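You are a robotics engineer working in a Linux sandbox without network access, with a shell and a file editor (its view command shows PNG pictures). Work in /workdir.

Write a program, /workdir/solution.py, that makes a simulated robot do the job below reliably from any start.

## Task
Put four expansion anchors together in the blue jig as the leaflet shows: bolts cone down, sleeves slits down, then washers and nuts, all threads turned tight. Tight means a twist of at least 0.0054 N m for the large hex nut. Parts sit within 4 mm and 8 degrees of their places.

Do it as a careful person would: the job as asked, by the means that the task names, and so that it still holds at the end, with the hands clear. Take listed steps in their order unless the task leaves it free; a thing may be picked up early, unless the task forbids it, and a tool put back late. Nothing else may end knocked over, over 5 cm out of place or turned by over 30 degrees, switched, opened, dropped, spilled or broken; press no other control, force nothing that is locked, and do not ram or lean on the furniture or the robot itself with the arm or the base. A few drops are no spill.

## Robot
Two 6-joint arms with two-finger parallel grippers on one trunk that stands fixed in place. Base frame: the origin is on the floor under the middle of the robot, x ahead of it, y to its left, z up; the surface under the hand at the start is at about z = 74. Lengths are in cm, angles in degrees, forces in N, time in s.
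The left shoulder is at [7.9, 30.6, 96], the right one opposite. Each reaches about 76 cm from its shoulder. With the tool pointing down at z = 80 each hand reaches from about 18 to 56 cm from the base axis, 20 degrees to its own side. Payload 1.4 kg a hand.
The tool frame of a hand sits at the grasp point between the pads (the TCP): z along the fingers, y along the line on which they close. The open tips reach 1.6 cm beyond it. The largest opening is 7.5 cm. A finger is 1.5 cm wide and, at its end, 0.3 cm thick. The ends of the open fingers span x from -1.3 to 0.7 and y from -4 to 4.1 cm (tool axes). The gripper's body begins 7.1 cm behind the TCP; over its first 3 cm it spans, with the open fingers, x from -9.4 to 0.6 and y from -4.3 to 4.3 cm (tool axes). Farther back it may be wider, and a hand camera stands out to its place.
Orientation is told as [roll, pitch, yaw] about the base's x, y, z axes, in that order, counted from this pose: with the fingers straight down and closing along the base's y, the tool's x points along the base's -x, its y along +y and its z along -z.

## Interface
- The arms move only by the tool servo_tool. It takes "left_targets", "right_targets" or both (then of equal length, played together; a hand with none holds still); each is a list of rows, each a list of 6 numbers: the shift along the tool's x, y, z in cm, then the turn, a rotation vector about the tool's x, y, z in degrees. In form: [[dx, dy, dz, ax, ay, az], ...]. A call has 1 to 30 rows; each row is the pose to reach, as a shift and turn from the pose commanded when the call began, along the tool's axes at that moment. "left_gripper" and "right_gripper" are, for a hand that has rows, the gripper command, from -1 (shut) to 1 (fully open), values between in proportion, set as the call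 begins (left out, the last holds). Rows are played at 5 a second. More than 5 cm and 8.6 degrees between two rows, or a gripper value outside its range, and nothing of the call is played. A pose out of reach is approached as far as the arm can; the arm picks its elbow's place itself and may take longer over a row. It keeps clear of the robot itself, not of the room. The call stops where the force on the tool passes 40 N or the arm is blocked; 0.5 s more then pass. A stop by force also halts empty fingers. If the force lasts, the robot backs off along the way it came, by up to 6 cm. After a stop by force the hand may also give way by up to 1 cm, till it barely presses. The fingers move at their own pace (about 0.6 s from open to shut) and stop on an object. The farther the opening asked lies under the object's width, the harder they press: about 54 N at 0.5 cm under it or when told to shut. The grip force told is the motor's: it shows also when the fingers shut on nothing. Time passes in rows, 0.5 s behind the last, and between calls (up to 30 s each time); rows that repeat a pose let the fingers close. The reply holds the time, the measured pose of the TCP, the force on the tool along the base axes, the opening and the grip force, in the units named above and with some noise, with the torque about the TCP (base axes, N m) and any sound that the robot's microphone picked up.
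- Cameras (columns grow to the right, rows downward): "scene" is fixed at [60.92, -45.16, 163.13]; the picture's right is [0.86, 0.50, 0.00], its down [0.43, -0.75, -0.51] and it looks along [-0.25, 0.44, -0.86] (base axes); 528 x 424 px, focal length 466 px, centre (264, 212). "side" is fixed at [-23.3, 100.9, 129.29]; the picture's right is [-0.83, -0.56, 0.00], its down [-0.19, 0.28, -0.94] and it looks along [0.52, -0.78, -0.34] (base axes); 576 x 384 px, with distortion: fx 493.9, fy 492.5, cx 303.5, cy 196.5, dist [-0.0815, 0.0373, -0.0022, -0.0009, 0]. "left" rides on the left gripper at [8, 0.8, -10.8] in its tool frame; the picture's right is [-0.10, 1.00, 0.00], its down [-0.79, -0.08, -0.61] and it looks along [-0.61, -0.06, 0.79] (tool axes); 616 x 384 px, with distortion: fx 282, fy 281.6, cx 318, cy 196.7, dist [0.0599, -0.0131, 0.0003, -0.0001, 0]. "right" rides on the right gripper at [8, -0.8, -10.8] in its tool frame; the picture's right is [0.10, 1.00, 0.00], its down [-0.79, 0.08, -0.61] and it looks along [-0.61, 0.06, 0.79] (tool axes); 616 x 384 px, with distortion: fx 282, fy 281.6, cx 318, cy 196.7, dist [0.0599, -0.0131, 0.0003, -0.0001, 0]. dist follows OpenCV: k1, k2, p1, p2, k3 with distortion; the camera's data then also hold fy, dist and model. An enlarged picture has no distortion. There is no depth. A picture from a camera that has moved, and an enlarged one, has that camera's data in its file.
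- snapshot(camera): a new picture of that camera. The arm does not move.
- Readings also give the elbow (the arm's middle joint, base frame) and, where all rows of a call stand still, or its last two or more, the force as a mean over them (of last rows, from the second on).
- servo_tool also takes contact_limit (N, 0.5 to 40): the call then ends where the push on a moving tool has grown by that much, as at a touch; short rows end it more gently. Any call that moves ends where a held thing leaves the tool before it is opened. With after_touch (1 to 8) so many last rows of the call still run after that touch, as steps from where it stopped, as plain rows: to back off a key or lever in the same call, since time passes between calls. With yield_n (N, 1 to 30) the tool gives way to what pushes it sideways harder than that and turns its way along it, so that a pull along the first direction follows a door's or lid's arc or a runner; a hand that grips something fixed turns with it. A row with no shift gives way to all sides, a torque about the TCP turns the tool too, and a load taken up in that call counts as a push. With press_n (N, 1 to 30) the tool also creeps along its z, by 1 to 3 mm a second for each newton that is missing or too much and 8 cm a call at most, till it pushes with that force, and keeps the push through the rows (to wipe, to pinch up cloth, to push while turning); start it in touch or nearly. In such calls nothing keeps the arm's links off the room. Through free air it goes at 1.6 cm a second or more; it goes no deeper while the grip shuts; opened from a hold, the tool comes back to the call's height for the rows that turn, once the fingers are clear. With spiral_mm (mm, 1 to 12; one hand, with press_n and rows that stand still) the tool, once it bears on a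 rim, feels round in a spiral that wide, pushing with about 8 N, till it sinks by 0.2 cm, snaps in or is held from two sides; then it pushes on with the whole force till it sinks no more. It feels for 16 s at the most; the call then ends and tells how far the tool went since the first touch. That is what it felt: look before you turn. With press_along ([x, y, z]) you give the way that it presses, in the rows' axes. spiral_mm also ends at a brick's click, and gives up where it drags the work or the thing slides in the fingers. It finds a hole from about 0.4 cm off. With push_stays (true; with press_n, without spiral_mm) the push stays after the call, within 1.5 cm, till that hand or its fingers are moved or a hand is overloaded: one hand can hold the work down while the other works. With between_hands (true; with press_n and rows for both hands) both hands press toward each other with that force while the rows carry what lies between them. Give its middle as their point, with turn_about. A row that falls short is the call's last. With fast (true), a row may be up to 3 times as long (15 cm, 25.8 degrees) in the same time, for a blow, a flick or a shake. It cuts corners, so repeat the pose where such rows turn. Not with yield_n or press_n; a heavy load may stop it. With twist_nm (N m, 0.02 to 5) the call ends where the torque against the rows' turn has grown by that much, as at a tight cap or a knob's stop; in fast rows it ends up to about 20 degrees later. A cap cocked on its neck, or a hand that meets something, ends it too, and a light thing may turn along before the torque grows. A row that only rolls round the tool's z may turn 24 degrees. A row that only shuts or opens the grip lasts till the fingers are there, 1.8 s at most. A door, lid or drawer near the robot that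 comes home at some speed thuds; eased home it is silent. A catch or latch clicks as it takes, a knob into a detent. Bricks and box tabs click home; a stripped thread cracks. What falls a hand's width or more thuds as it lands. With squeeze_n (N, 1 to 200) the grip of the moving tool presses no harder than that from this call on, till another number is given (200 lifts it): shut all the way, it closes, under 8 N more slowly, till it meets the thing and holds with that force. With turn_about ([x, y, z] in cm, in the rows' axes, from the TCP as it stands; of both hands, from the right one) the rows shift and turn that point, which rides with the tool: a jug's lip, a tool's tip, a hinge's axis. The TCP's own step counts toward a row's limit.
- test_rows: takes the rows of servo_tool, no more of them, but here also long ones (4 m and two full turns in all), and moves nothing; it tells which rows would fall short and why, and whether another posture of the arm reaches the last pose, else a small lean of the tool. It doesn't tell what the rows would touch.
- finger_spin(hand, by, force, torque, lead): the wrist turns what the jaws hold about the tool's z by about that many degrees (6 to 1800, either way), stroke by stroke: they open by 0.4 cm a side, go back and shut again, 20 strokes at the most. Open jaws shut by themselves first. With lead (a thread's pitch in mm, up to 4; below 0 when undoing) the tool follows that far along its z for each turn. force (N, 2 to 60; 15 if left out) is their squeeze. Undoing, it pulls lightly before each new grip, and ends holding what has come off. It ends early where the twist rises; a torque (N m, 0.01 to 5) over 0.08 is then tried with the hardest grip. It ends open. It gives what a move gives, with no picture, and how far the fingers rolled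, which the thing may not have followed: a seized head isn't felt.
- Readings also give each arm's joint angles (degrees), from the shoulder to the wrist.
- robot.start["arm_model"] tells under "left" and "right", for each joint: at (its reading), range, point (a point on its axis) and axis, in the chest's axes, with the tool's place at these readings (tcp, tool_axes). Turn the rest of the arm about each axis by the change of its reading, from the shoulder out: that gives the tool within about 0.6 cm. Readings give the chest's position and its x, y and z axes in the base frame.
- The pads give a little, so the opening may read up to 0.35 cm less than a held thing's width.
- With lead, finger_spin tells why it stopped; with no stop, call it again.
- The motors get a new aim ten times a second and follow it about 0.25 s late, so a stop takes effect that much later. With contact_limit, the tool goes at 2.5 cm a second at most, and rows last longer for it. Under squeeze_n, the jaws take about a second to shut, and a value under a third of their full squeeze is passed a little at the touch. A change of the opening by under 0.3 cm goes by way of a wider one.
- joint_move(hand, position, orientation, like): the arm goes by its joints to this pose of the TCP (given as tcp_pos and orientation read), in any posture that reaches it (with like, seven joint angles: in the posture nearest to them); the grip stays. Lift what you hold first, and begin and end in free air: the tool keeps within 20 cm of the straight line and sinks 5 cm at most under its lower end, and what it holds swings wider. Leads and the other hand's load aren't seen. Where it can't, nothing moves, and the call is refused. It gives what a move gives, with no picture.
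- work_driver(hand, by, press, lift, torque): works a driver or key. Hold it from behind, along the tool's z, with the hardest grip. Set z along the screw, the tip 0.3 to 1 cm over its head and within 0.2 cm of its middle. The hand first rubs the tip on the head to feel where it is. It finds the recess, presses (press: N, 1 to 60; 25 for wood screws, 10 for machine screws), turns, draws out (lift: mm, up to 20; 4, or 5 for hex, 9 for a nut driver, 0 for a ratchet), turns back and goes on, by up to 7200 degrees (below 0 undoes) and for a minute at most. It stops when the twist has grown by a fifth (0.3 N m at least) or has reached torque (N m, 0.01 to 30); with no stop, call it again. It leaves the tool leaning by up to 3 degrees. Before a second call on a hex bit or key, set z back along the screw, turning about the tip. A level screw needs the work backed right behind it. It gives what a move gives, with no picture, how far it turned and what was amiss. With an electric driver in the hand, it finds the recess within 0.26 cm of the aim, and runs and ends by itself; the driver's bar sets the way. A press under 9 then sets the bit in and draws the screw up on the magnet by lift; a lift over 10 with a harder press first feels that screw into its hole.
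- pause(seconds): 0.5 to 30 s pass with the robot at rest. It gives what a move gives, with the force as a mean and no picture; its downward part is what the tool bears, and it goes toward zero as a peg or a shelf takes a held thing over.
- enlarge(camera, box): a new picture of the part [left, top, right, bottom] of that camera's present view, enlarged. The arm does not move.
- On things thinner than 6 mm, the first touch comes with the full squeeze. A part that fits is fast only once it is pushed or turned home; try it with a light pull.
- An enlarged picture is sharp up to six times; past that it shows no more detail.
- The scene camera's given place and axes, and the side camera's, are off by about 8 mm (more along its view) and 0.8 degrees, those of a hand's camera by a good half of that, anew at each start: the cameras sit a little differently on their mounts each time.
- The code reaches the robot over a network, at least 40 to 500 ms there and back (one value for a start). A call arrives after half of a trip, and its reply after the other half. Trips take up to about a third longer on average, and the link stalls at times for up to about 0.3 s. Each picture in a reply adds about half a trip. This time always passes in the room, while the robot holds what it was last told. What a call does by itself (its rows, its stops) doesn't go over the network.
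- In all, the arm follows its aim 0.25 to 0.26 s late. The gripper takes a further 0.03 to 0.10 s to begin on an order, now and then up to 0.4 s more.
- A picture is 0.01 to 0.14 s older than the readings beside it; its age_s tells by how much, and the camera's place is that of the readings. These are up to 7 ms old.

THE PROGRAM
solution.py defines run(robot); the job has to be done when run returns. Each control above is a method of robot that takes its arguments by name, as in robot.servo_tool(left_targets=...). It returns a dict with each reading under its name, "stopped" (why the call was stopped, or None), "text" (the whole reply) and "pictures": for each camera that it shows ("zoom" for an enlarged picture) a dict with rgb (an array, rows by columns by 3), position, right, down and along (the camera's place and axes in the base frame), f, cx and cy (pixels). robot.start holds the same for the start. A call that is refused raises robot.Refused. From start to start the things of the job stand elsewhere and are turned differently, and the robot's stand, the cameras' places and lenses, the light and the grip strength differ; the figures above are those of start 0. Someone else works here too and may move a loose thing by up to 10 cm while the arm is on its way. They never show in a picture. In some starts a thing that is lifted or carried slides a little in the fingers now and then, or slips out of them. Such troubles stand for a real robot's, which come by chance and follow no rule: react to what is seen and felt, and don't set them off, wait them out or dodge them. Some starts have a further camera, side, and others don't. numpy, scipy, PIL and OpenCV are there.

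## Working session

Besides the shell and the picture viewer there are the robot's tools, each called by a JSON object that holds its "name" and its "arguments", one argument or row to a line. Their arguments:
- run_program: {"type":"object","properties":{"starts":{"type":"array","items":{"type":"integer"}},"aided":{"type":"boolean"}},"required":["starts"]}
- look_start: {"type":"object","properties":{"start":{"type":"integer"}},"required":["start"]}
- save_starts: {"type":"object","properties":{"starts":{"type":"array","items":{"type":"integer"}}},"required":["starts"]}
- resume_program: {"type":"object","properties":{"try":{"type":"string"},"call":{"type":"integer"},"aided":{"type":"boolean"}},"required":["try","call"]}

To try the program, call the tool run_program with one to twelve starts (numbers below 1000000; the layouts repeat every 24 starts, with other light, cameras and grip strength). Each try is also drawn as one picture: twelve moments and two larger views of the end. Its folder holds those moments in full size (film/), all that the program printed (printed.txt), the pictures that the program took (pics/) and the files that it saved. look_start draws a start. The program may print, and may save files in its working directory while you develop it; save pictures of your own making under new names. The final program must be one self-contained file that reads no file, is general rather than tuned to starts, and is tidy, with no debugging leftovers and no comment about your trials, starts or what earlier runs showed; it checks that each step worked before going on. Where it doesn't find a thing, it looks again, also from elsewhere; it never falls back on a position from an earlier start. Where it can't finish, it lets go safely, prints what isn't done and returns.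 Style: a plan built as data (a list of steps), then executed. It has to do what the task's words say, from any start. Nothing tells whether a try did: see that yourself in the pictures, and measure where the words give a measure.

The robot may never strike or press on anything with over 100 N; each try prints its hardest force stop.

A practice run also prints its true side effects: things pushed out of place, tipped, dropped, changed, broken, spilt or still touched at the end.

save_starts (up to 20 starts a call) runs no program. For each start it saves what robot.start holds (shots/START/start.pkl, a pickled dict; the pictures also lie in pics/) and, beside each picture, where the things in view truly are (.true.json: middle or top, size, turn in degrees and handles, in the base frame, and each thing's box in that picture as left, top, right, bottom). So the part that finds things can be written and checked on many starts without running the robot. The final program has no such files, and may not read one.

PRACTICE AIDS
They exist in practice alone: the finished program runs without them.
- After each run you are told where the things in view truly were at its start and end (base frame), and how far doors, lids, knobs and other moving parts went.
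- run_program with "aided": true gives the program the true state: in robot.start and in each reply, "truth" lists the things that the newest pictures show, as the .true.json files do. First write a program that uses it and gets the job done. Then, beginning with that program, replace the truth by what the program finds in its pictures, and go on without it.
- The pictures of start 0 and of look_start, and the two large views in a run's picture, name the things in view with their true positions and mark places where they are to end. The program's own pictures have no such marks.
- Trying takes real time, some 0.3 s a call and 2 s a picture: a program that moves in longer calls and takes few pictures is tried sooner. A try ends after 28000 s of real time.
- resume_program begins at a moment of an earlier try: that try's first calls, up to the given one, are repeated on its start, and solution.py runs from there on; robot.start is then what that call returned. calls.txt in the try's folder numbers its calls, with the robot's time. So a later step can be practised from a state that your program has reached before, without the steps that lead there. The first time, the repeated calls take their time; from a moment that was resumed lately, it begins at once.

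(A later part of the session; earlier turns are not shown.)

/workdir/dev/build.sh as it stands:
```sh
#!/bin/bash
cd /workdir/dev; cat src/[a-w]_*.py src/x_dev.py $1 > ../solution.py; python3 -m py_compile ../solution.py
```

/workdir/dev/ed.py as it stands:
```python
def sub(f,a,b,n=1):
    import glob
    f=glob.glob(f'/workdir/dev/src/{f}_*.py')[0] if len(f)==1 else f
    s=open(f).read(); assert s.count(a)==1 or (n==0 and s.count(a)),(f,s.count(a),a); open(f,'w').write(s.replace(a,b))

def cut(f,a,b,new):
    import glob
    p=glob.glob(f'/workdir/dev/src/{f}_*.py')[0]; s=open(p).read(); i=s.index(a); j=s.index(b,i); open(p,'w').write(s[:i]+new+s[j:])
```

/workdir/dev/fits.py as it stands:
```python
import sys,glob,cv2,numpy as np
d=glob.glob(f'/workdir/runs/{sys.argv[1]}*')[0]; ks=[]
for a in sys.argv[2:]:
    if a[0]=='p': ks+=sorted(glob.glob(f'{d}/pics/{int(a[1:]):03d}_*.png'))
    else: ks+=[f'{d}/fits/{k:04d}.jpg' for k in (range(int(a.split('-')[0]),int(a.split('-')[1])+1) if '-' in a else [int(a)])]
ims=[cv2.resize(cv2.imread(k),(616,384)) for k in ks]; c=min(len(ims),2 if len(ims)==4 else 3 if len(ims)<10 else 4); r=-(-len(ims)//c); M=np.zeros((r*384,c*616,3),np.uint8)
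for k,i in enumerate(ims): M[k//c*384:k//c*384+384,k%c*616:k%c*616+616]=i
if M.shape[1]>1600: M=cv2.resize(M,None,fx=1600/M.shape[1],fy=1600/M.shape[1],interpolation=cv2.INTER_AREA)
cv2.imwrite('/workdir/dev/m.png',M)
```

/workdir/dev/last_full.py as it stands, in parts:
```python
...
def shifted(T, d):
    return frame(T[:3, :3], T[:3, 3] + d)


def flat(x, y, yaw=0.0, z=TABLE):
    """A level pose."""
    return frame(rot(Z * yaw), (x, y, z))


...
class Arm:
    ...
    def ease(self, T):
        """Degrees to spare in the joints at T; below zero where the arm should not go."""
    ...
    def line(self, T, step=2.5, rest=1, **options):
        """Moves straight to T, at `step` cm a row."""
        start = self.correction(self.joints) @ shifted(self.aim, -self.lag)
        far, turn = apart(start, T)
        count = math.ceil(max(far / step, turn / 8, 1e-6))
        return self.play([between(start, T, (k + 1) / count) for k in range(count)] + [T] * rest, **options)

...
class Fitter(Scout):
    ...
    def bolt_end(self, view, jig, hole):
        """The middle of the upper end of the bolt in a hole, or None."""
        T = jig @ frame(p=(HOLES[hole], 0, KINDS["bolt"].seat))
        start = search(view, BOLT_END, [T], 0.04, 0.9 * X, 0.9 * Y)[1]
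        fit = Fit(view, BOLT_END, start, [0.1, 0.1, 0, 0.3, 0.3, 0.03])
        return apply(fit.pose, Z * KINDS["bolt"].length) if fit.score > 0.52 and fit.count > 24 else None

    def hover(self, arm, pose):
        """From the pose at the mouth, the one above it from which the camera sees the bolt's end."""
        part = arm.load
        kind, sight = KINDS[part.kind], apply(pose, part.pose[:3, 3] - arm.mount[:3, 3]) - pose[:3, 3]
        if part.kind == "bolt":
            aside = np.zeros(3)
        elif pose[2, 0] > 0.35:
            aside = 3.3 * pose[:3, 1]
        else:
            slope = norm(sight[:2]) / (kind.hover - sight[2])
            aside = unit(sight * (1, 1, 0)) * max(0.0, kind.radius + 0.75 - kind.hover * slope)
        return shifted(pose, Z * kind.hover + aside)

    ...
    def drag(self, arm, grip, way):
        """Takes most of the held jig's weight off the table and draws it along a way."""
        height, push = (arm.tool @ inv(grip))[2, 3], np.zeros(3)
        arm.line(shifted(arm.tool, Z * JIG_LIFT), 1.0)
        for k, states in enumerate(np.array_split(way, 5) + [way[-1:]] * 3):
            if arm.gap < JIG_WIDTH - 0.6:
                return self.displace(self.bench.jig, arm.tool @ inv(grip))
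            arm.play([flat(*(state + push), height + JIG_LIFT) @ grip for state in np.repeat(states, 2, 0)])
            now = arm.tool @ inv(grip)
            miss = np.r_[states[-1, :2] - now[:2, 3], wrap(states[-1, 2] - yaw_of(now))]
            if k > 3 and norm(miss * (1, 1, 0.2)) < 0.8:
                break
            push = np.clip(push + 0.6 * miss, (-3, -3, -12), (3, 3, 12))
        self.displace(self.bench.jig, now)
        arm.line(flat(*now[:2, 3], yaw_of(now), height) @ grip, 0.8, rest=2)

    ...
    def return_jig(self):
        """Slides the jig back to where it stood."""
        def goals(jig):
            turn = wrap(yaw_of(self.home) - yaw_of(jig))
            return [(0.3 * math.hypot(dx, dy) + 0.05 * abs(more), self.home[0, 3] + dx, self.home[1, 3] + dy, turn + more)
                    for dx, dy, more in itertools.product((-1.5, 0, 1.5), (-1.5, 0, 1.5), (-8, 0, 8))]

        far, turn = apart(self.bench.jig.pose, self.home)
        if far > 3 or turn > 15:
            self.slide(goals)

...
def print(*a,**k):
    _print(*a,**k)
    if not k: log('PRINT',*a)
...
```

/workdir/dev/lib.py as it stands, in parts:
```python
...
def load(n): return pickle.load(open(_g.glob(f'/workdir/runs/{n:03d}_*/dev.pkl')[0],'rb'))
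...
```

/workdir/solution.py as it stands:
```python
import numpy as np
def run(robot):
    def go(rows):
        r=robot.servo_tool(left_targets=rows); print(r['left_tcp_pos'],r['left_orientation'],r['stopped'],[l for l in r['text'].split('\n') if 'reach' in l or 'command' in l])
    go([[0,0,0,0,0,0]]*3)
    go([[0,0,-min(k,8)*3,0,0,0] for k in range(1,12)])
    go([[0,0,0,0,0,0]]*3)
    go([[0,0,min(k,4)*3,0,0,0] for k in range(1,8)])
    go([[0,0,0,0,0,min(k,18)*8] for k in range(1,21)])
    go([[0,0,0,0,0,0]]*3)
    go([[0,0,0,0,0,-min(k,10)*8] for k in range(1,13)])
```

{"name": "run_program", "arguments": {
  "starts": [0],
  "aided": true
}}

```text
start 0: the program ran to its end; ended at 15 s after 7 calls; force stops 0; side effects: none; picture: runs/028_start0/film.png
truly, at the start (base frame, cm): blue anchor jig middle [38.5, 7.4, 75.7], turned 14.0 degrees; large cone bolt middle [40.1, 31.3, 76.0], turned 4.0 degrees; long slit sleeve middle [51.8, -16.1, 77.7], turned -90.0 degrees; large washer middle [45.8, -16.1, 75.4], turned -90.0 degrees; large cone bolt middle [44.6, 31.6, 76.0], turned -176.0 degrees; long slit sleeve middle [51.8, -20.7, 77.7], turned -70.0 degrees; large washer middle [45.8, -20.7, 75.4], turned -90.0 degrees; large cone bolt middle [48.9, 31.9, 76.0], turned 4.0 degrees; long slit sleeve middle [51.8, -25.3, 77.7], turned -50.0 degrees; large washer middle [45.8, -25.3, 75.4], turned -90.0 degrees; large cone bolt middle [53.3, 32.2, 76.0], turned 4.0 degrees; long slit sleeve middle [51.8, -29.9, 77.7], turned -30.0 degrees; large washer middle [45.8, -29.9, 75.4], turned -90.0 degrees; large hex nut middle [43.3, -36.4, 74.5], turned -78.0 degrees; large hex nut middle [35.8, -8.5, 74.5], turned 117.0 degrees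; large hex nut middle [34.5, -28.7, 74.5], turned -110.0 degrees
truly, at the end (base frame, cm): blue anchor jig middle [38.5, 7.4, 75.7], turned 14.0 degrees; large cone bolt middle [40.1, 31.3, 76.0], turned 4.0 degrees; long slit sleeve middle [51.8, -16.1, 77.7], turned -90.0 degrees; large washer middle [45.8, -16.1, 75.4], turned -90.0 degrees; large cone bolt middle [44.6, 31.6, 76.0], turned -176.0 degrees; long slit sleeve middle [51.8, -20.7, 77.7], turned -70.0 degrees; large washer middle [45.8, -20.7, 75.4], turned -90.0 degrees; large cone bolt middle [48.9, 31.9, 76.0], turned 4.0 degrees; long slit sleeve middle [51.8, -25.3, 77.7], turned -50.0 degrees; large washer middle [45.8, -25.3, 75.4], turned -90.0 degrees; large cone bolt middle [53.3, 32.2, 76.0], turned 4.0 degrees; long slit sleeve middle [51.8, -29.9, 77.7], turned -30.0 degrees; large washer middle [45.8, -29.9, 75.4], turned -90.0 degrees; large hex nut middle [43.3, -36.4, 74.5], turned -78.0 degrees; large hex nut middle [35.8, -8.5, 74.5], turned 117.0 degrees; large hex nut middle [34.5, -28.7, 74.5], turned -110.0 degrees
[30.35, 38.51, 96.77] [0.4, 0.3, 0.1] None []
[30.33, 38.46, 103.16] [0.5, 0.2, 0.1] None ['left hand out of reach, approached as far as the arm can: row 3 (row 3: joint 4 at its end (1 is at the shoulder); short by 2.7 cm and 0.0 degrees)']
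[30.33, 38.47, 103.16] [0.5, 0.2, 0.1] None []
[30.46, 38.6, 91.22] [0.5, 0.0, 0.1] None []
[30.4, 38.42, 91.04] [-0.4, 0.4, -107.5] None ['left hand out of reach, approached as far as the arm can: row 14 (row 14: joint 6 at its end (1 is at the shoulder); short by 0.2 cm and 4.0 degrees)']
[30.4, 38.44, 91.04] [-0.4, 0.4, -107.5] None []
[30.31, 38.42, 91.04] [0.5, 0.4, -27.8] None []
```

```bash
cd /workdir; grep -B3 -A3 'out of reach' runs/024_start8/log.txt | cut -c1-220 | head -30; cat > /tmp/e5.py <<'EOF'
exec(open('/workdir/dev/ed.py').read())
sub('i','''        arm.line(shifted(arm.tool, Z * JIG_LIFT), 1.0)
''','''
        def pulling(state):
            poses = [flat(*(state + push * share), height + JIG_LIFT * lift) @ grip
                     for lift in (1, 0.5, 0) for share in (1, 0.7, 0.4, 0)]
            return next((T for T in poses if arm.ease(T) > 1.5), poses[-1])

        arm.line(shifted(arm.tool, Z * JIG_LIFT), 1.0)
''')
sub('i','[flat(*(state + push), height + JIG_LIFT) @ grip for state in np.repeat(states, 2, 0)]','[pulling(state) for state in np.repeat(states, 2, 0)]')
sub('i','if far > 3 or turn > 15:','if far > 3.8 or turn > 20:')
sub('i','fit.score > 0.52 and fit.count > 24','fit.score > GOOD and fit.count > 24')
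sub('i','kind.radius + 0.75 - kind.hover * slope','kind.radius + 1.15 - kind.hover * slope')
EOF
python3 /tmp/e5.py; bash dev/build.sh full.py; python3 - <<'EOF'
import json,glob
for n in range(24):
    fs=glob.glob(f'/workdir/shots/{n}/**/*scene*.true.json',recursive=True)
    if not fs: print(n,'-'); continue
    t=json.load(open(fs[0])); t=t if isinstance(t,list) else t.get('things',t)
    print(n,[(x.get('centre') or x.get('middle'),x.get('yaw')) for x in t if 'jig' in x['name']],[ (x.get('centre') or x.get('middle'))[:2] for x in t if 'nut' in x['name']])
EOF
```

```text
 122   308s  . line<descend 2 to [57.09 47.85 76.53] off [-0.08 -0.01 -0.15] 0.2deg F [-0.2  0.2 -0.3] g2.65  
 123   310s  grip 0.0 -> 1.01 at [57.17 47.86 76.25] lag [-0.08 -0.03 -0.25]
 124   312s  . line<pick 4 to [57.09 47.85 79.53] off [-0.5  -0.1  -1.22] 1.0deg F [-1.1 -0.3 -1.4] g1.01  
 125   313s [servo_tool]  left hand out of reach, approached as far as the arm can: row 2 (row 2: the arm can't take that pose from this posture; short by 0.4 cm and 5.0 degrees)
 125   313s . line<fit 3 to [56.88 48.71 78.31] off [-0.33 -0.72 -0.58] 4.9deg F [ 0.6  0.1 -1.8] g1.01  STOPPED
 125   313s PRINT DROP bolt at [56.37 48.94 77.44]
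 125   313s DROP bolt at [56.37 48.94 77.44]
 126   315s grip 2.1 -> 2.12 at [57.06 48.23 78.82] lag [0. 0. 0.]
 127   316s [servo_tool]  left hand out of reach, approached as far as the arm can: row 2 (row 2: the arm can't take that pose from this posture; short by 0.9 cm and 0.0 degrees)
 127   316s . line<fit 3 to [57.06 48.23 80.82] off [-0.32  0.03 -0.81] 0.5deg F [-1.1 -0.7 -0.2] g2.12  STOPPED
 128   318s grip 0.0 -> 0.01 at [56.82 48.32 80.31] lag [0. 0. 0.]
 128   318s PRINT fit bolt 1: the bolt slipped out of the fingers
 129   319s [servo_tool]  left hand out of reach, approached as far as the arm can: row 2 (row 2: the arm can't take that pose from this posture; short by 1.0 cm and 0.0 degrees)
 129   319s . line<recover 7 to [56.82 48.32 88.  ] off [-0.13 -0.04 -5.84] 0.5deg F [-0.6 -0.3 -0.7] g0.01  STOPPED
 129   319s hunt bolt [56.82 48.32 80.31] (0, 70)
 129   319s  fly left [51.2  46.29 87.2 ]h20l16 0.40
0 [([38.5, 7.4, 75.7], 14.0)] [[43.3, -36.4], [35.8, -8.5], [34.5, -28.7]]
1 [([36.3, 37.2, 75.7], 177.0)] [[38.3, 26.6], [36.0, 15.3], [37.8, -18.8]]
2 [([42.1, 12.0, 75.7], 94.0)] [[30.7, 2.1], [52.1, -14.9], [29.5, -8.1]]
3 [([38.9, 18.4, 75.7], -84.0)] [[55.1, 16.1], [63.6, -8.8], [53.2, 2.2]]
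4 [([35.8, 17.9, 75.7], -33.0)] [[52.5, -24.3], [25.9, 0.3], [46.3, 2.6]]
5 [([32.3, 21.4, 75.7], -75.0)] [[47.9, 15.1], [39.2, -19.6], [49.0, 19.7]]
6 [([42.1, 23.5, 75.7], 142.0)] [[24.5, -2.2], [32.4, -1.9], [38.7, 5.4]]
7 [([35.3, 28.1, 75.7], 173.0)] [[32.9, -19.6], [31.3, -12.9], [52.1, 15.9]]
8 [([42.7, 29.9, 75.7], 170.0)] [[44.8, 11.7], [59.2, 8.5], [36.5, -9.2]]
9 [([34.5, 12.2, 75.7], 180.0)] [[36.0, 32.8], [52.6, 15.4], [30.9, -13.2]]
10 [([39.7, 11.4, 75.7], -168.0)] [[26.7, -19.6], [60.4, -14.5], [31.9, 1.2]]
11 [([50.7, 8.2, 75.7], 78.0)] [[30.9, 3.9], [35.6, -14.4], [38.4, 12.6]]
12 [([29.8, -5.1, 75.7], 92.0)] [[40.6, 8.8], [50.3, 3.9], [53.2, 11.6]]
13 [([41.6, 18.0, 75.7], -148.0)] [[33.5, -15.2], [48.2, 6.0], [62.1, -26.0]]
14 [([37.4, 21.1, 75.7], -4.0)] [[50.4, 8.2], [36.8, -0.3], [29.3, -26.4]]
15 [([37.5, 17.3, 75.7], 90.0)] [[48.8, -22.9], [58.2, 11.5], [46.4, 14.2]]
16 [([37.0, 1.9, 75.7], 125.0)] [[52.4, -1.6], [65.9, -22.4], [42.8, -31.7]]
17 [([41.7, 14.8, 75.7], -167.0)] [[41.1, -26.0], [44.2, 4.5], [64.7, -10.6]]
18 [([33.7, 15.9, 75.7], -114.0)] [[57.4, -20.7], [40.5, 0.5], [28.5, -8.6]]
19 [([40.2, 17.8, 75.7], -169.0)] [[29.4, -9.6], [54.9, 6.6], [47.5, -1.6]]
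20 [([40.6, 6.5, 75.7], -16.0)] [[43.9, 20.3], [29.8, -25.7], [47.3, -2.6]]
21 [([30.2, 20.6, 75.7], 129.0)] [[49.5, 5.5], [64.6, -12.4], [57.3, -13.0]]
22 [([38.8, 27.7, 75.7], 103.0)] [[48.4, 31.8], [24.2, -9.1], [26.2, 19.9]]
23 [([42.6, 24.5, 75.7], 81.0)] [[30.7, 23.9], [55.9, 5.5], [43.7, 4.5]]
```

{"name": "run_program", "arguments": {
  "starts": [40,45]
}}

```text
start 40: the program ran to its end; ended at 1405 s after 750 calls; force stops 0; side effects: m12 bolt is still touched; picture: runs/029_start40/film.png
truly, at the start (base frame, cm): blue anchor jig middle [37.0, 1.9, 75.7], turned 125.0 degrees; large cone bolt middle [45.0, 33.8, 76.0], turned 4.0 degrees; long slit sleeve middle [56.8, -16.1, 77.7], turned -90.0 degrees; large washer middle [50.8, -16.1, 75.4], turned -90.0 degrees; large cone bolt middle [49.5, 34.1, 76.0], turned -176.0 degrees; long slit sleeve middle [56.8, -20.7, 77.7], turned -70.0 degrees; large washer middle [50.8, -20.7, 75.4], turned -90.0 degrees; large cone bolt middle [53.8, 34.3, 76.0], turned 4.0 degrees; long slit sleeve middle [56.8, -25.3, 77.7], turned -50.0 degrees; large washer middle [50.8, -25.3, 75.4], turned -90.0 degrees; large cone bolt middle [58.2, 34.6, 76.0], turned 4.0 degrees; long slit sleeve middle [56.8, -29.9, 77.7], turned -30.0 degrees; large washer middle [50.8, -29.9, 75.4], turned -90.0 degrees; large hex nut middle [52.4, -1.6, 74.5], turned -42.0 degrees; large hex nut middle [65.9, -22.4, 74.5], turned 86.0 degrees; large hex nut middle [42.8, -31.7, 74.9], turned 51.0 degrees
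truly, at the end (base frame, cm): blue anchor jig middle [30.7, -1.9, 75.7], turned 90.0 degrees; large cone bolt middle [31.4, -10.8, 83.3], turned -123.0 degrees; long slit sleeve middle [56.8, -16.1, 77.7], turned -90.0 degrees; large washer middle [50.8, -16.1, 75.4], turned -90.0 degrees; large cone bolt middle [49.5, 34.1, 76.0], turned -176.0 degrees; long slit sleeve middle [56.8, -20.7, 77.7], turned -70.0 degrees; large washer middle [50.8, -20.7, 75.4], turned -90.0 degrees; large cone bolt middle [53.8, 34.3, 76.0], turned 4.0 degrees; long slit sleeve middle [56.8, -25.3, 77.7], turned -50.0 degrees; large washer middle [50.8, -25.3, 75.4], turned -90.0 degrees; large cone bolt middle [58.2, 34.6, 76.0], turned 4.0 degrees; long slit sleeve middle [56.8, -29.9, 77.7], turned -30.0 degrees; large washer middle [50.8, -29.9, 75.4], turned -90.0 degrees; large hex nut middle [52.4, -1.6, 74.5], turned -42.0 degrees; large hex nut middle [65.9, -22.4, 74.5], turned 86.0 degrees; large hex nut middle [42.8, -31.7, 74.9], turned 51.0 degrees
fit bolt 0: the bolt did not go onto its place
fit bolt 0: the bolt did not go onto its place
fit bolt 0: there is no free spot for the bolt
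fit bolt 0: the bolt did not go onto its place
fit bolt 0: the bolt did not go onto its place
fit bolt 0: there is no free spot for the bolt
fit bolt 0: the bolt did not go onto its place
fit bolt 0: the bolt did not go onto its place
withdraw: there is no free spot for the bolt
withdraw: there is no free spot for the bolt
withdraw: there is no free spot for the bolt
withdraw: there is no free spot for the bolt
withdraw: there is no free spot for the bolt
withdraw: there is no free spot for the bolt
withdraw: there is no free spot for the bolt
withdraw: there is no free spot for the bolt
Not done: fit bolt 0, fit bolt 1, fit bolt 2, fit bolt 3, fit sleeve 0, fit sleeve 1, fit sleeve 2, fit sleeve 3, fit washer 0, fit washer 1, fit washer 2, fit washer 3, fit nut 0, tighten 0, fit nut 1, tighten 1, fit nut 2, tighten 2, fit nut 3, tighten 3, return jig, inspect
calls 750 sim 1405 real 1952 cpu 157

start 45: the program ran to its end; ended at 1639 s after 691 calls; force stops 0; side effects: none; picture: runs/029_start45/film.png
truly, at the start (base frame, cm): blue anchor jig middle [30.2, 20.6, 75.7], turned 129.0 degrees; large cone bolt middle [40.6, 46.2, 76.0], turned -2.0 degrees; long slit sleeve middle [51.8, -6.1, 77.7], turned -90.0 degrees; large washer middle [45.8, -6.1, 75.4], turned -90.0 degrees; large cone bolt middle [45.1, 46.0, 76.0], turned 178.0 degrees; long slit sleeve middle [51.8, -10.7, 77.7], turned -70.0 degrees; large washer middle [45.8, -10.7, 75.4], turned -90.0 degrees; large cone bolt middle [49.4, 45.9, 76.0], turned -2.0 degrees; long slit sleeve middle [51.8, -15.3, 77.7], turned -50.0 degrees; large washer middle [45.8, -15.3, 75.4], turned -90.0 degrees; large cone bolt middle [53.8, 45.8, 76.0], turned -2.0 degrees; long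 slit sleeve middle [51.8, -19.9, 77.7], turned -30.0 degrees; large washer middle [45.8, -19.9, 75.4], turned -90.0 degrees; large hex nut middle [49.5, 5.5, 74.5], turned 60.0 degrees; large hex nut middle [64.6, -12.4, 74.5], turned -16.0 degrees; large hex nut middle [57.3, -13.0, 74.5], turned -165.0 degrees
truly, at the end (base frame, cm): blue anchor jig middle [29.9, 20.9, 75.7], turned 129.0 degrees; large cone bolt middle [23.6, 28.7, 79.3], turned 93.0 degrees; long slit sleeve middle [23.6, 28.7, 79.2], turned 139.0 degrees; large washer middle [23.7, 28.7, 82.7], turned -156.0 degrees; large cone bolt middle [27.7, 23.5, 79.3], turned 78.0 degrees; long slit sleeve middle [27.8, 23.5, 79.3], turned 136.0 degrees; large washer middle [27.7, 23.4, 82.7], turned -171.0 degrees; large cone bolt middle [31.9, 18.3, 79.3], turned 113.0 degrees; long slit sleeve middle [32.0, 18.4, 79.3], turned -150.0 degrees; large washer middle [31.9, 18.4, 82.7], turned 172.0 degrees; large cone bolt middle [36.1, 13.2, 79.3], turned 118.0 degrees; long slit sleeve middle [36.1, 13.3, 79.3], turned -92.0 degrees; large washer middle [36.1, 13.3, 82.7], turned 166.0 degrees; large hex nut middle [23.6, 28.7, 83.4], turned -97.0 degrees; large hex nut middle [31.9, 18.3, 83.4], turned -61.0 degrees; large hex nut middle [36.1, 13.2, 83.4], turned -133.0 degrees
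All four anchors are together and tight.
calls 691 sim 1639 real 2474 cpu 183
```

```bash
cd /workdir; sed -n '/step 1 /,$p' runs/029_start40/log.txt | grep -v 'descend' | cut -c1-170 | head -120; python3 dev/chk.py 029_start45
```

```text
  62   146s ===== step 1 ('fetch_jig',) real 198 cpu 38
  62   146s slide function
  62   146s  fly right [ 28. -39.  98.]h-20l-0
  63   155s  fly left [35.73  2.09 85.8 ]h-55l-0 7.50
  65   160s  fit#36 refit<see 0.98 n177 at [36.07  1.54 77.38] yaw -55 tilt 0.1 s0.52
  66   162s  . line<slide 4 to [35.68  2.1  80.78] off [ 0.12 -0.09  0.17] 0.4deg F [-0.1  0.5  0.4] g7.46  
  70   168s  grip 0.0 -> 5.01 at [35.66  2.14 76.69] lag [-0.08  0.11 -0.28]
  71   170s  . line<drag 6 to [35.66  2.14 81.19] off [-0.05  0.11 -4.23] 0.2deg F [ -0.7   0.1 -18.8] g5.02  
  72   174s  . drag<slide 12 to [35.1   2.7  81.19] off [ 0.49 -0.4  -4.24] 2.9deg F [ -0.2  -1.8 -17.2] g5.02  
  73   177s  . drag<slide 12 to [34.06  3.66 81.19] off [ 0.89 -1.02 -4.19] 4.2deg F [  3.2  -3.1 -16.2] g5.02  
  74   180s  . drag<slide 12 to [32.49  3.18 81.19] off [ 1.   -0.16 -4.11] 3.4deg F [  4.2   0.7 -18.3] g5.02  
  75   184s  . drag<slide 12 to [30.58  0.24 81.19] off [ 0.71  1.33 -4.05] 2.9deg F [  3.3   2.9 -17. ] g5.02  
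  76   186s  . drag<slide 10 to [29.24 -2.97 81.19] off [ 0.57  2.79 -4.03] 5.9deg F [  2.3   5.  -17.1] g5.02  
  77   188s  . drag<slide 2 to [29.35 -4.22 81.19] off [ 0.39  3.55 -3.98] 7.3deg F [  1.5   8.7 -16.1] g5.02  
  78   189s  . drag<slide 2 to [29.5  -5.17 81.19] off [ 0.01  3.39 -3.99] 7.5deg F [  1.2   5.4 -15.7] g5.02  
  79   192s  . line<drag 10 to [29.52 -1.85 76.69] off [0.04 0.22 0.19] 0.9deg F [ 2.1 -2.1  2.8] g5.02  
  80   194s  grip 7.5 -> 7.50 at [29.63 -1.86 76.79] lag [-0.08  0.11 -0.28]
  81   196s  . line<slide 8 to [29.63 -1.86 85.79] off [-0.1   0.08 -0.52] 0.5deg F [-1.   1.4 -0.7] g7.50  
  82   196s  fit#37 refit<see 0.97 n177 at [29.61 -2.25 77.44] yaw -90 tilt 0.1 s0.52
  82   196s circle left jig@[29.61 -2.25 77.4 ] 2
  82   196s  fly left [27.7   0.37 94.52]h-54l-0 0.40
  84   200s  fit#38 refit<see 0.95 n224 at [29.84 -2.17 77.45] yaw 90 tilt 0.4 s0.54
  84   200s  fly left [26.39 -2.6  94.52]h6l-0 0.40
  86   204s  fit#39 refit<see 0.89 n294 at [29.88 -2.18 77.4 ] yaw 90 tilt 0.6 s0.71
  86   204s calibrate -> (([36.06  1.5  77.4 ]h125l-0, [51.04 33.84 74.  ]h-176l-0, [29.81 -2.2  77.4 ]h-90l-0), [1.61 1.11 1.01 1.84 1.13 6.2  2.49 1.52 2.77 2.93 0.65 1
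  86   204s circle right jig@[29.81 -2.2  77.4 ] 3
  86   204s  fly left [28. 39. 98.]h20l-0
  87   213s  fly right [27.7  -4.66 94.52]h49l-0 0.40
  89   218s  fit#40 refit<see 0.86 n265 at [29.81 -2.28 77.21] yaw 90 tilt 0.8 s0.61
  89   218s  fly right [30.89 -5.26 94.52]h109l-0 0.40
  91   222s  fit#41 refit<see 0.87 n211 at [29.8  -2.28 77.42] yaw 91 tilt 0.1 s0.53
  91   222s  fly right [26.62 -1.61 94.52]h-11l-0 0.40
  93   228s  fit#42 refit<see 0.92 n294 at [29.92 -2.33 77.27] yaw 90 tilt 0.6 s0.65
  93   228s calibrate -> (([ 49.95 -23.24  74.  ]h-180l-0, [36.05  1.64 77.4 ]h125l-0, [29.81 -2.2  77.4 ]h-90l-0), [1.04 3.01 2.5  0.73 2.49 0.94 1.28 1.41 2.29 2.14])
  93   228s ===== step 2 ('fit', 'bolt', 0) real 311 cpu 49
  93   228s pick bolt@[44.45 33.4  76.05] 0
  93   228s  choose -> grasp(left [44.52 32.43 76.48]h94l40 gap 2.7 cost 0.5)
  93   228s  fly right [ 28. -39.  98.]h-20l-0
  94   235s  fly left [44.52 32.43 82.4 ]h94l40 2.70
  96   240s  fit#43 best_fit<examine 0.75 n114 at [43.83 37.94 76.23] yaw 4 tilt 90.2 s0.47
  96   240s  fit#44 best_fit<examine 0.47 n115 at [44.25 29.43 75.93] yaw 7 tilt 87.4 s0.39
  96   240s  choose -> grasp(left [44.16 32.48 76.64]h93l40 gap 2.7 cost 0.2)
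  99   244s  fit#45 best_fit<examine 0.77 n104 at [43.78 38.07 76.24] yaw 4 tilt 90.5 s0.52
  99   244s  fit#46 best_fit<examine 0.56 n94 at [44.2  29.16 76.45] yaw 1 tilt 90.6 s0.35
 103   250s  grip 0.0 -> 1.02 at [44.16 32.61 76.56] lag [-0.09  0.11 -0.16]
 104   252s  . line<take_up 4 to [44.12 32.61 79.63] off [-0.28  0.08 -0.56] 0.6deg F [-0.8  0.4 -1.3] g1.02  
 104   252s put left 0
 104   252s  fly left [ 30.1  -11.83  84.4 ]h45l-50 None
 106   257s  fit#47 refit<see 1.00 n49 at [29.41 -2.12 77.44] yaw 90 tilt 0.1 s0.23
 107   257s  fit#48 held_fit<feel 0.69 n42 at [ 30.1  -11.72  78.34] yaw -105 tilt 1.0 s0.19
 108   257s  fit#49 held_fit<feel 0.72 n36 at [ 28.46 -13.37  78.61] yaw -104 tilt 14.0 s0.30
 109   257s  fit#50 held_fit<feel 0.75 n36 at [ 28.49 -13.35  78.54] yaw -104 tilt 14.0 s0.26
 109   257s  felt True shift [ 1.38 -0.    1.59] turn [-0.13 14.69 -0.23] at [-2.6  -0.    5.41]
 109   257s  fly left [ 30.09 -11.27  84.82]h45l-36 None
 111   262s  fit#51 refit<see 0.97 n92 at [29.43 -2.2  77.45] yaw 90 tilt 0.0 s0.33
 112   262s  fit#52 held_fit<feel 0.66 n32 at [ 29.55 -11.97  78.82] yaw -105 tilt 0.6 s0.25
 113   262s  fit#53 held_fit<feel 0.70 n30 at [ 29.37 -12.15  78.57] yaw -105 tilt 1.9 s0.32
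 114   262s  fit#54 held_fit<feel 0.75 n32 at [ 29.43 -12.09  78.46] yaw -105 tilt 1.3 s0.29
 114   262s  felt True shift [-0.03  0.01  0.48] turn [-0.07  1.7  -0.06] at [-2.62  0.01  5.9 ]
 114   262s  aim -> ([ 30.12 -11.3   83.81]h45l-34, [29.43 -2.2  77.45]h-90l0)
 118   270s  . line<lower 5 to [ 30.12 -11.3   82.81] off [-0.05 -0.14  0.64] 0.5deg F [0.1 0.5 1.4] g1.02  
 118   270s  lower -> 0.36
 119   273s  . work_down<slide_on 10 to [ 30.3  -11.3   82.95] off [-0.16 -0.19  0.52] 0.3deg F [ 0.9 -1.1  1.1] g1.02  
 120   274s  . line<lower 2 to [ 30.12 -11.3   82.81] off [-0.02 -0.21  0.64] 0.4deg F [0.6 0.6 1.6] g1.02  
 120   274s  lower -> 0.36
 121   277s  . work_down<slide_on 10 to [ 30.42 -11.3   82.95] off [-0.2  -0.18  0.51] 0.1deg F [-0.7  0.4  0.4] g1.02  
 122   278s  . line<lower 2 to [ 30.12 -11.3   82.81] off [-0.03 -0.26  0.67] 0.4deg F [0.8 0.6 1.7] g1.02  
 122   278s  lower -> 0.33
 123   281s  . work_down<slide_on 10 to [ 30.57 -11.3   82.98] off [-0.41 -0.3   0.48] 0.5deg F [-0.6  0.   0.9] g1.02  
 124   282s  . line<lower 3 to [ 30.12 -11.3   82.81] off [-0.06 -0.34  0.65] 0.7deg F [ 0.5 -0.5  1.9] g1.02  
 124   282s  lower -> 0.35
 124   282s  slide_on -> False
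 125   284s  . line<put 5 to [ 30.12 -11.3   85.31] off [-0.29 -0.02 -0.44] 0.8deg F [ 0.4  0.4 -1.1] g1.02  
 125   284s  fly left [ 30.12 -11.3   85.26]h45l-34 None
 127   286s  fit#55 refit<see 0.98 n94 at [29.55 -2.11 77.46] yaw 90 tilt 0.1 s0.33
 128   286s  fit#56 held_fit<feel 0.87 n31 at [ 29.41 -12.01  78.68] yaw -105 tilt 0.3 s0.31
 128   286s  felt True shift [-0.07  0.    0.11] turn [-0.02 -0.12 -0.03] at [-2.7   0.01  6.  ]
 128   286s  aim -> ([ 30.28 -11.2   83.93]h45l-34, [29.55 -2.11 77.46]h-90l-0)
 132   293s  . line<lower 5 to [ 30.17 -11.31  82.93] off [-0.05 -0.15  0.55] 0.3deg F [0.8 0.5 1.8] g1.02  
 132   293s  lower -> 0.45
 133   295s  . line<lower 6 to [ 30.28 -11.2   81.33] off [-0.06 -0.4   2.04] 1.8deg F [-0.1  0.7  4.7] g1.02  
 133   295s  lower -> 0.56
 134   298s  . work_down<slide_on 10 to [ 30.46 -11.2   82.87] off [-0.02 -0.22  0.56] 1.0deg F [-1.3  0.8  1.4] g1.02  
 135   299s  . line<lower 5 to [ 30.28 -11.2   81.33] off [-0.01 -0.41  2.04] 1.8deg F [-0.4  1.6  3.9] g1.02  
 135   299s  lower -> 0.56
 136   302s  . work_down<slide_on 10 to [ 30.58 -11.2   82.87] off [-0.09 -0.25  0.61] 0.8deg F [-1.5 -0.4  0.5] g1.02  
 137   304s  . line<lower 5 to [ 30.28 -11.2   81.33] off [ 0.07 -0.42  2.05] 1.9deg F [0.1 1.1 4.4] g1.02  
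 137   304s  lower -> 0.55
 138   307s  . work_down<slide_on 10 to [ 30.73 -11.2   82.89] off [-0.27 -0.41  0.55] 0.8deg F [-0.9 -0.4  0.2] g1.02  
 139   309s  . line<lower 6 to [ 30.28 -11.2   81.33] off [ 0.05 -0.5   2.03] 2.9deg F [0.5 0.  6.2] g1.02  
 139   309s  lower -> 0.57
 139   309s  slide_on -> False
 140   311s  . line<put 7 to [ 30.17 -11.31  85.43] off [-0.06  0.01 -0.55] 0.6deg F [-0.4 -0.1 -1.1] g1.02  
 140   311s  fly left [ 30.28 -11.2   85.39]h45l-34 None
 142   313s  fit#57 refit<see 0.91 n105 at [29.44 -2.19 77.42] yaw 90 tilt 0.1 s0.36
 143   313s  fit#58 held_fit<feel 0.84 n31 at [ 29.75 -11.82  78.7 ] yaw -105 tilt 0.6 s0.31
 143   313s  felt True shift [-0.06  0.    0.1 ] turn [-0.03 -0.02 -0.03] at [-2.76  0.01  6.1 ]
 143   313s  aim -> ([ 30.15 -11.26  84.04]h45l-34, [29.44 -2.19 77.42]h-90l0)
 147   320s  . line<lower 5 to [ 30.26 -11.15  83.04] off [-0.08 -0.06  0.43] 0.6deg F [0.  0.  0.7] g1.02  
 147   320s  lower -> 0.57
 148   322s  . line<lower 5 to [ 30.15 -11.26  81.44] off [-0.01 -0.11  1.92] 0.6deg F [0.6 3.4 5. ] g1.02  
 148   322s  lower -> 0.68
 149   325s  . work_down<slide_on 10 to [ 30.33 -11.26  82.86] off [-0.2  -0.26  0.57] 0.4deg F [-1.4  1.5  1.4] g1.02  
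 150   326s  . line<lower 5 to [ 30.15 -11.26  81.44] off [-0.15 -0.53  1.95] 1.4deg F [-0.6  1.6  3.2] g1.02  
 150   326s  lower -> 0.65
 151   329s  . work_down<slide_on 10 to [ 30.45 -11.26  82.89] off [-0.3  -0.25  0.55] 0.4deg F [-0.4  0.3  0.9] g1.02  
 152   331s  . line<lower 5 to [ 30.15 -11.26  81.44] off [-0.14 -0.52  1.93] 1.8deg F [0.9 0.4 3.9] g1.02  
 152   331s  lower -> 0.67
 153   334s  . work_down<slide_on 10 to [ 30.6  -11.26  82.87] off [-0.51 -0.43  0.56] 0.7deg F [-0.2 -1.3  1.2] g1.02  
 154   336s  . line<lower 5 to [ 30.15 -11.26  81.44] off [-0.35 -0.73  1.91] 2.5deg F [ 0.6 -0.9  3.4] g1.02  
 154   336s  lower -> 0.69
 154   336s  slide_on -> False
 155   338s  . line<put 7 to [ 30.26 -11.15  85.54] off [-0.29 -0.13 -0.49] 0.7deg F [ 0.5 -0.2 -0.7] g1.02  
 155   338s  fly left [ 30.15 -11.27  85.5 ]h45l-34 None
 157   340s  fit#59 refit<see 0.90 n101 at [29.43 -2.21 77.45] yaw 90 tilt 0.1 s0.35
 158   340s  fit#60 held_fit<feel 0.87 n31 at [ 29.56 -11.96  78.78] yaw -105 tilt 0.3 s0.32
 158   340s  felt True shift [0.   0.   0.01] turn [-0.01  0.04 -0.01] at [-2.75  0.01  6.12]
 158   340s  aim -> ([ 30.13 -11.28  84.08]h45l-34, [29.43 -2.21 77.45]h-90l0)
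 162   347s  . line<lower 5 to [ 30.02 -11.18  83.08] off [ 0.01 -0.11  0.38] 0.4deg F [-0.2  1.   1. ] g1.02  
 162   347s  lower -> 0.62
029_start45 misses: [] set_down 1
 low []
 tip ['0.26', '0.08', '0.08', '0.26', '0.08', '0.08', '0.24', '0.06', '0.12', '0.28', '0.08', '0.10', '0.08', '0.08', '0.10', '0.08']
 felt []
```

View /workdir/runs/029_start40/film.png

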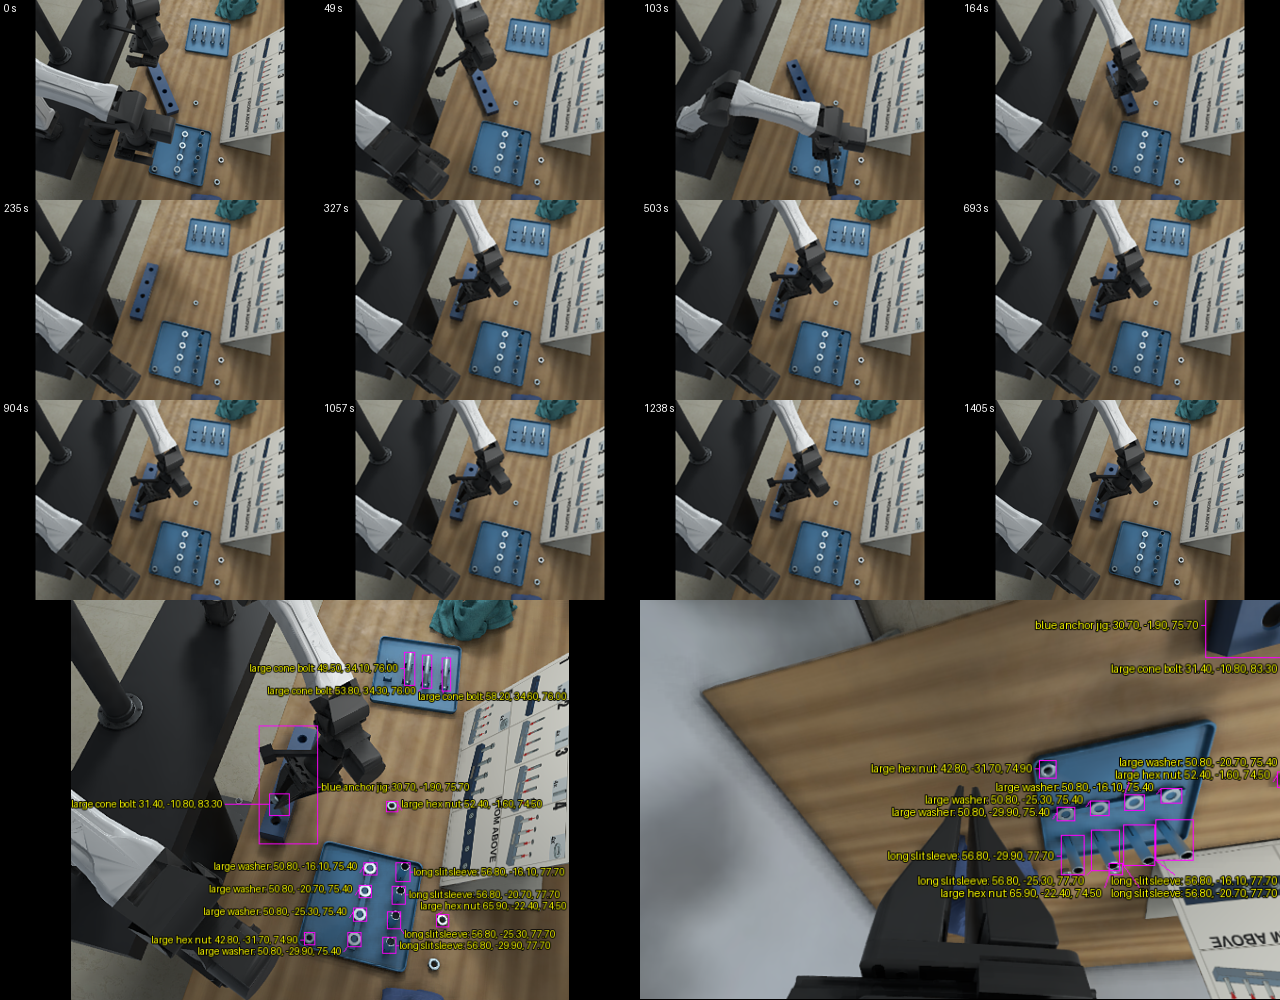

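```bash
cd /workdir; python3 dev/fits.py 029_start40 43 45 47 48 49 50 51 54 56; grep -h 'held_fit<feel' runs/02[679]*/log.txt | awk '$6 ~ /^n[234][0-9]$/ {print $5,$6}' | head -70 | tr '\n' ';'
```

```text
1.00 n43;0.95 n41;1.00 n42;0.98 n42;0.90 n41;0.91 n44;0.90 n41;0.93 n42;0.89 n44;0.91 n45;0.91 n45;0.76 n45;0.97 n40;1.00 n40;0.97 n40;1.00 n41;0.69 n42;0.72 n36;0.75 n36;0.66 n32;0.70 n30;0.75 n32;0.87 n31;0.84 n31;0.87 n31;0.85 n34;0.83 n36;0.83 n36;0.81 n36;0.83 n35;0.83 n35;0.86 n35;0.76 n37;0.73 n37;0.81 n32;0.83 n35;0.83 n35;0.81 n36;0.78 n37;0.78 n36;0.81 n36;0.78 n37;0.78 n36;0.78 n37;0.81 n36;0.78 n36;0.76 n37;0.79 n38;0.78 n37;0.70 n37;0.79 n33;0.79 n34;0.78 n37;0.81 n36;0.78 n36;0.76 n37;0.70 n37;0.88 n33;0.80 n35;0.79 n33;0.76 n33;0.79 n33;0.74 n34;0.76 n34;0.75 n36;0.86 n36;0.76 n34;0.74 n34;0.79 n34;0.79 n34;
```

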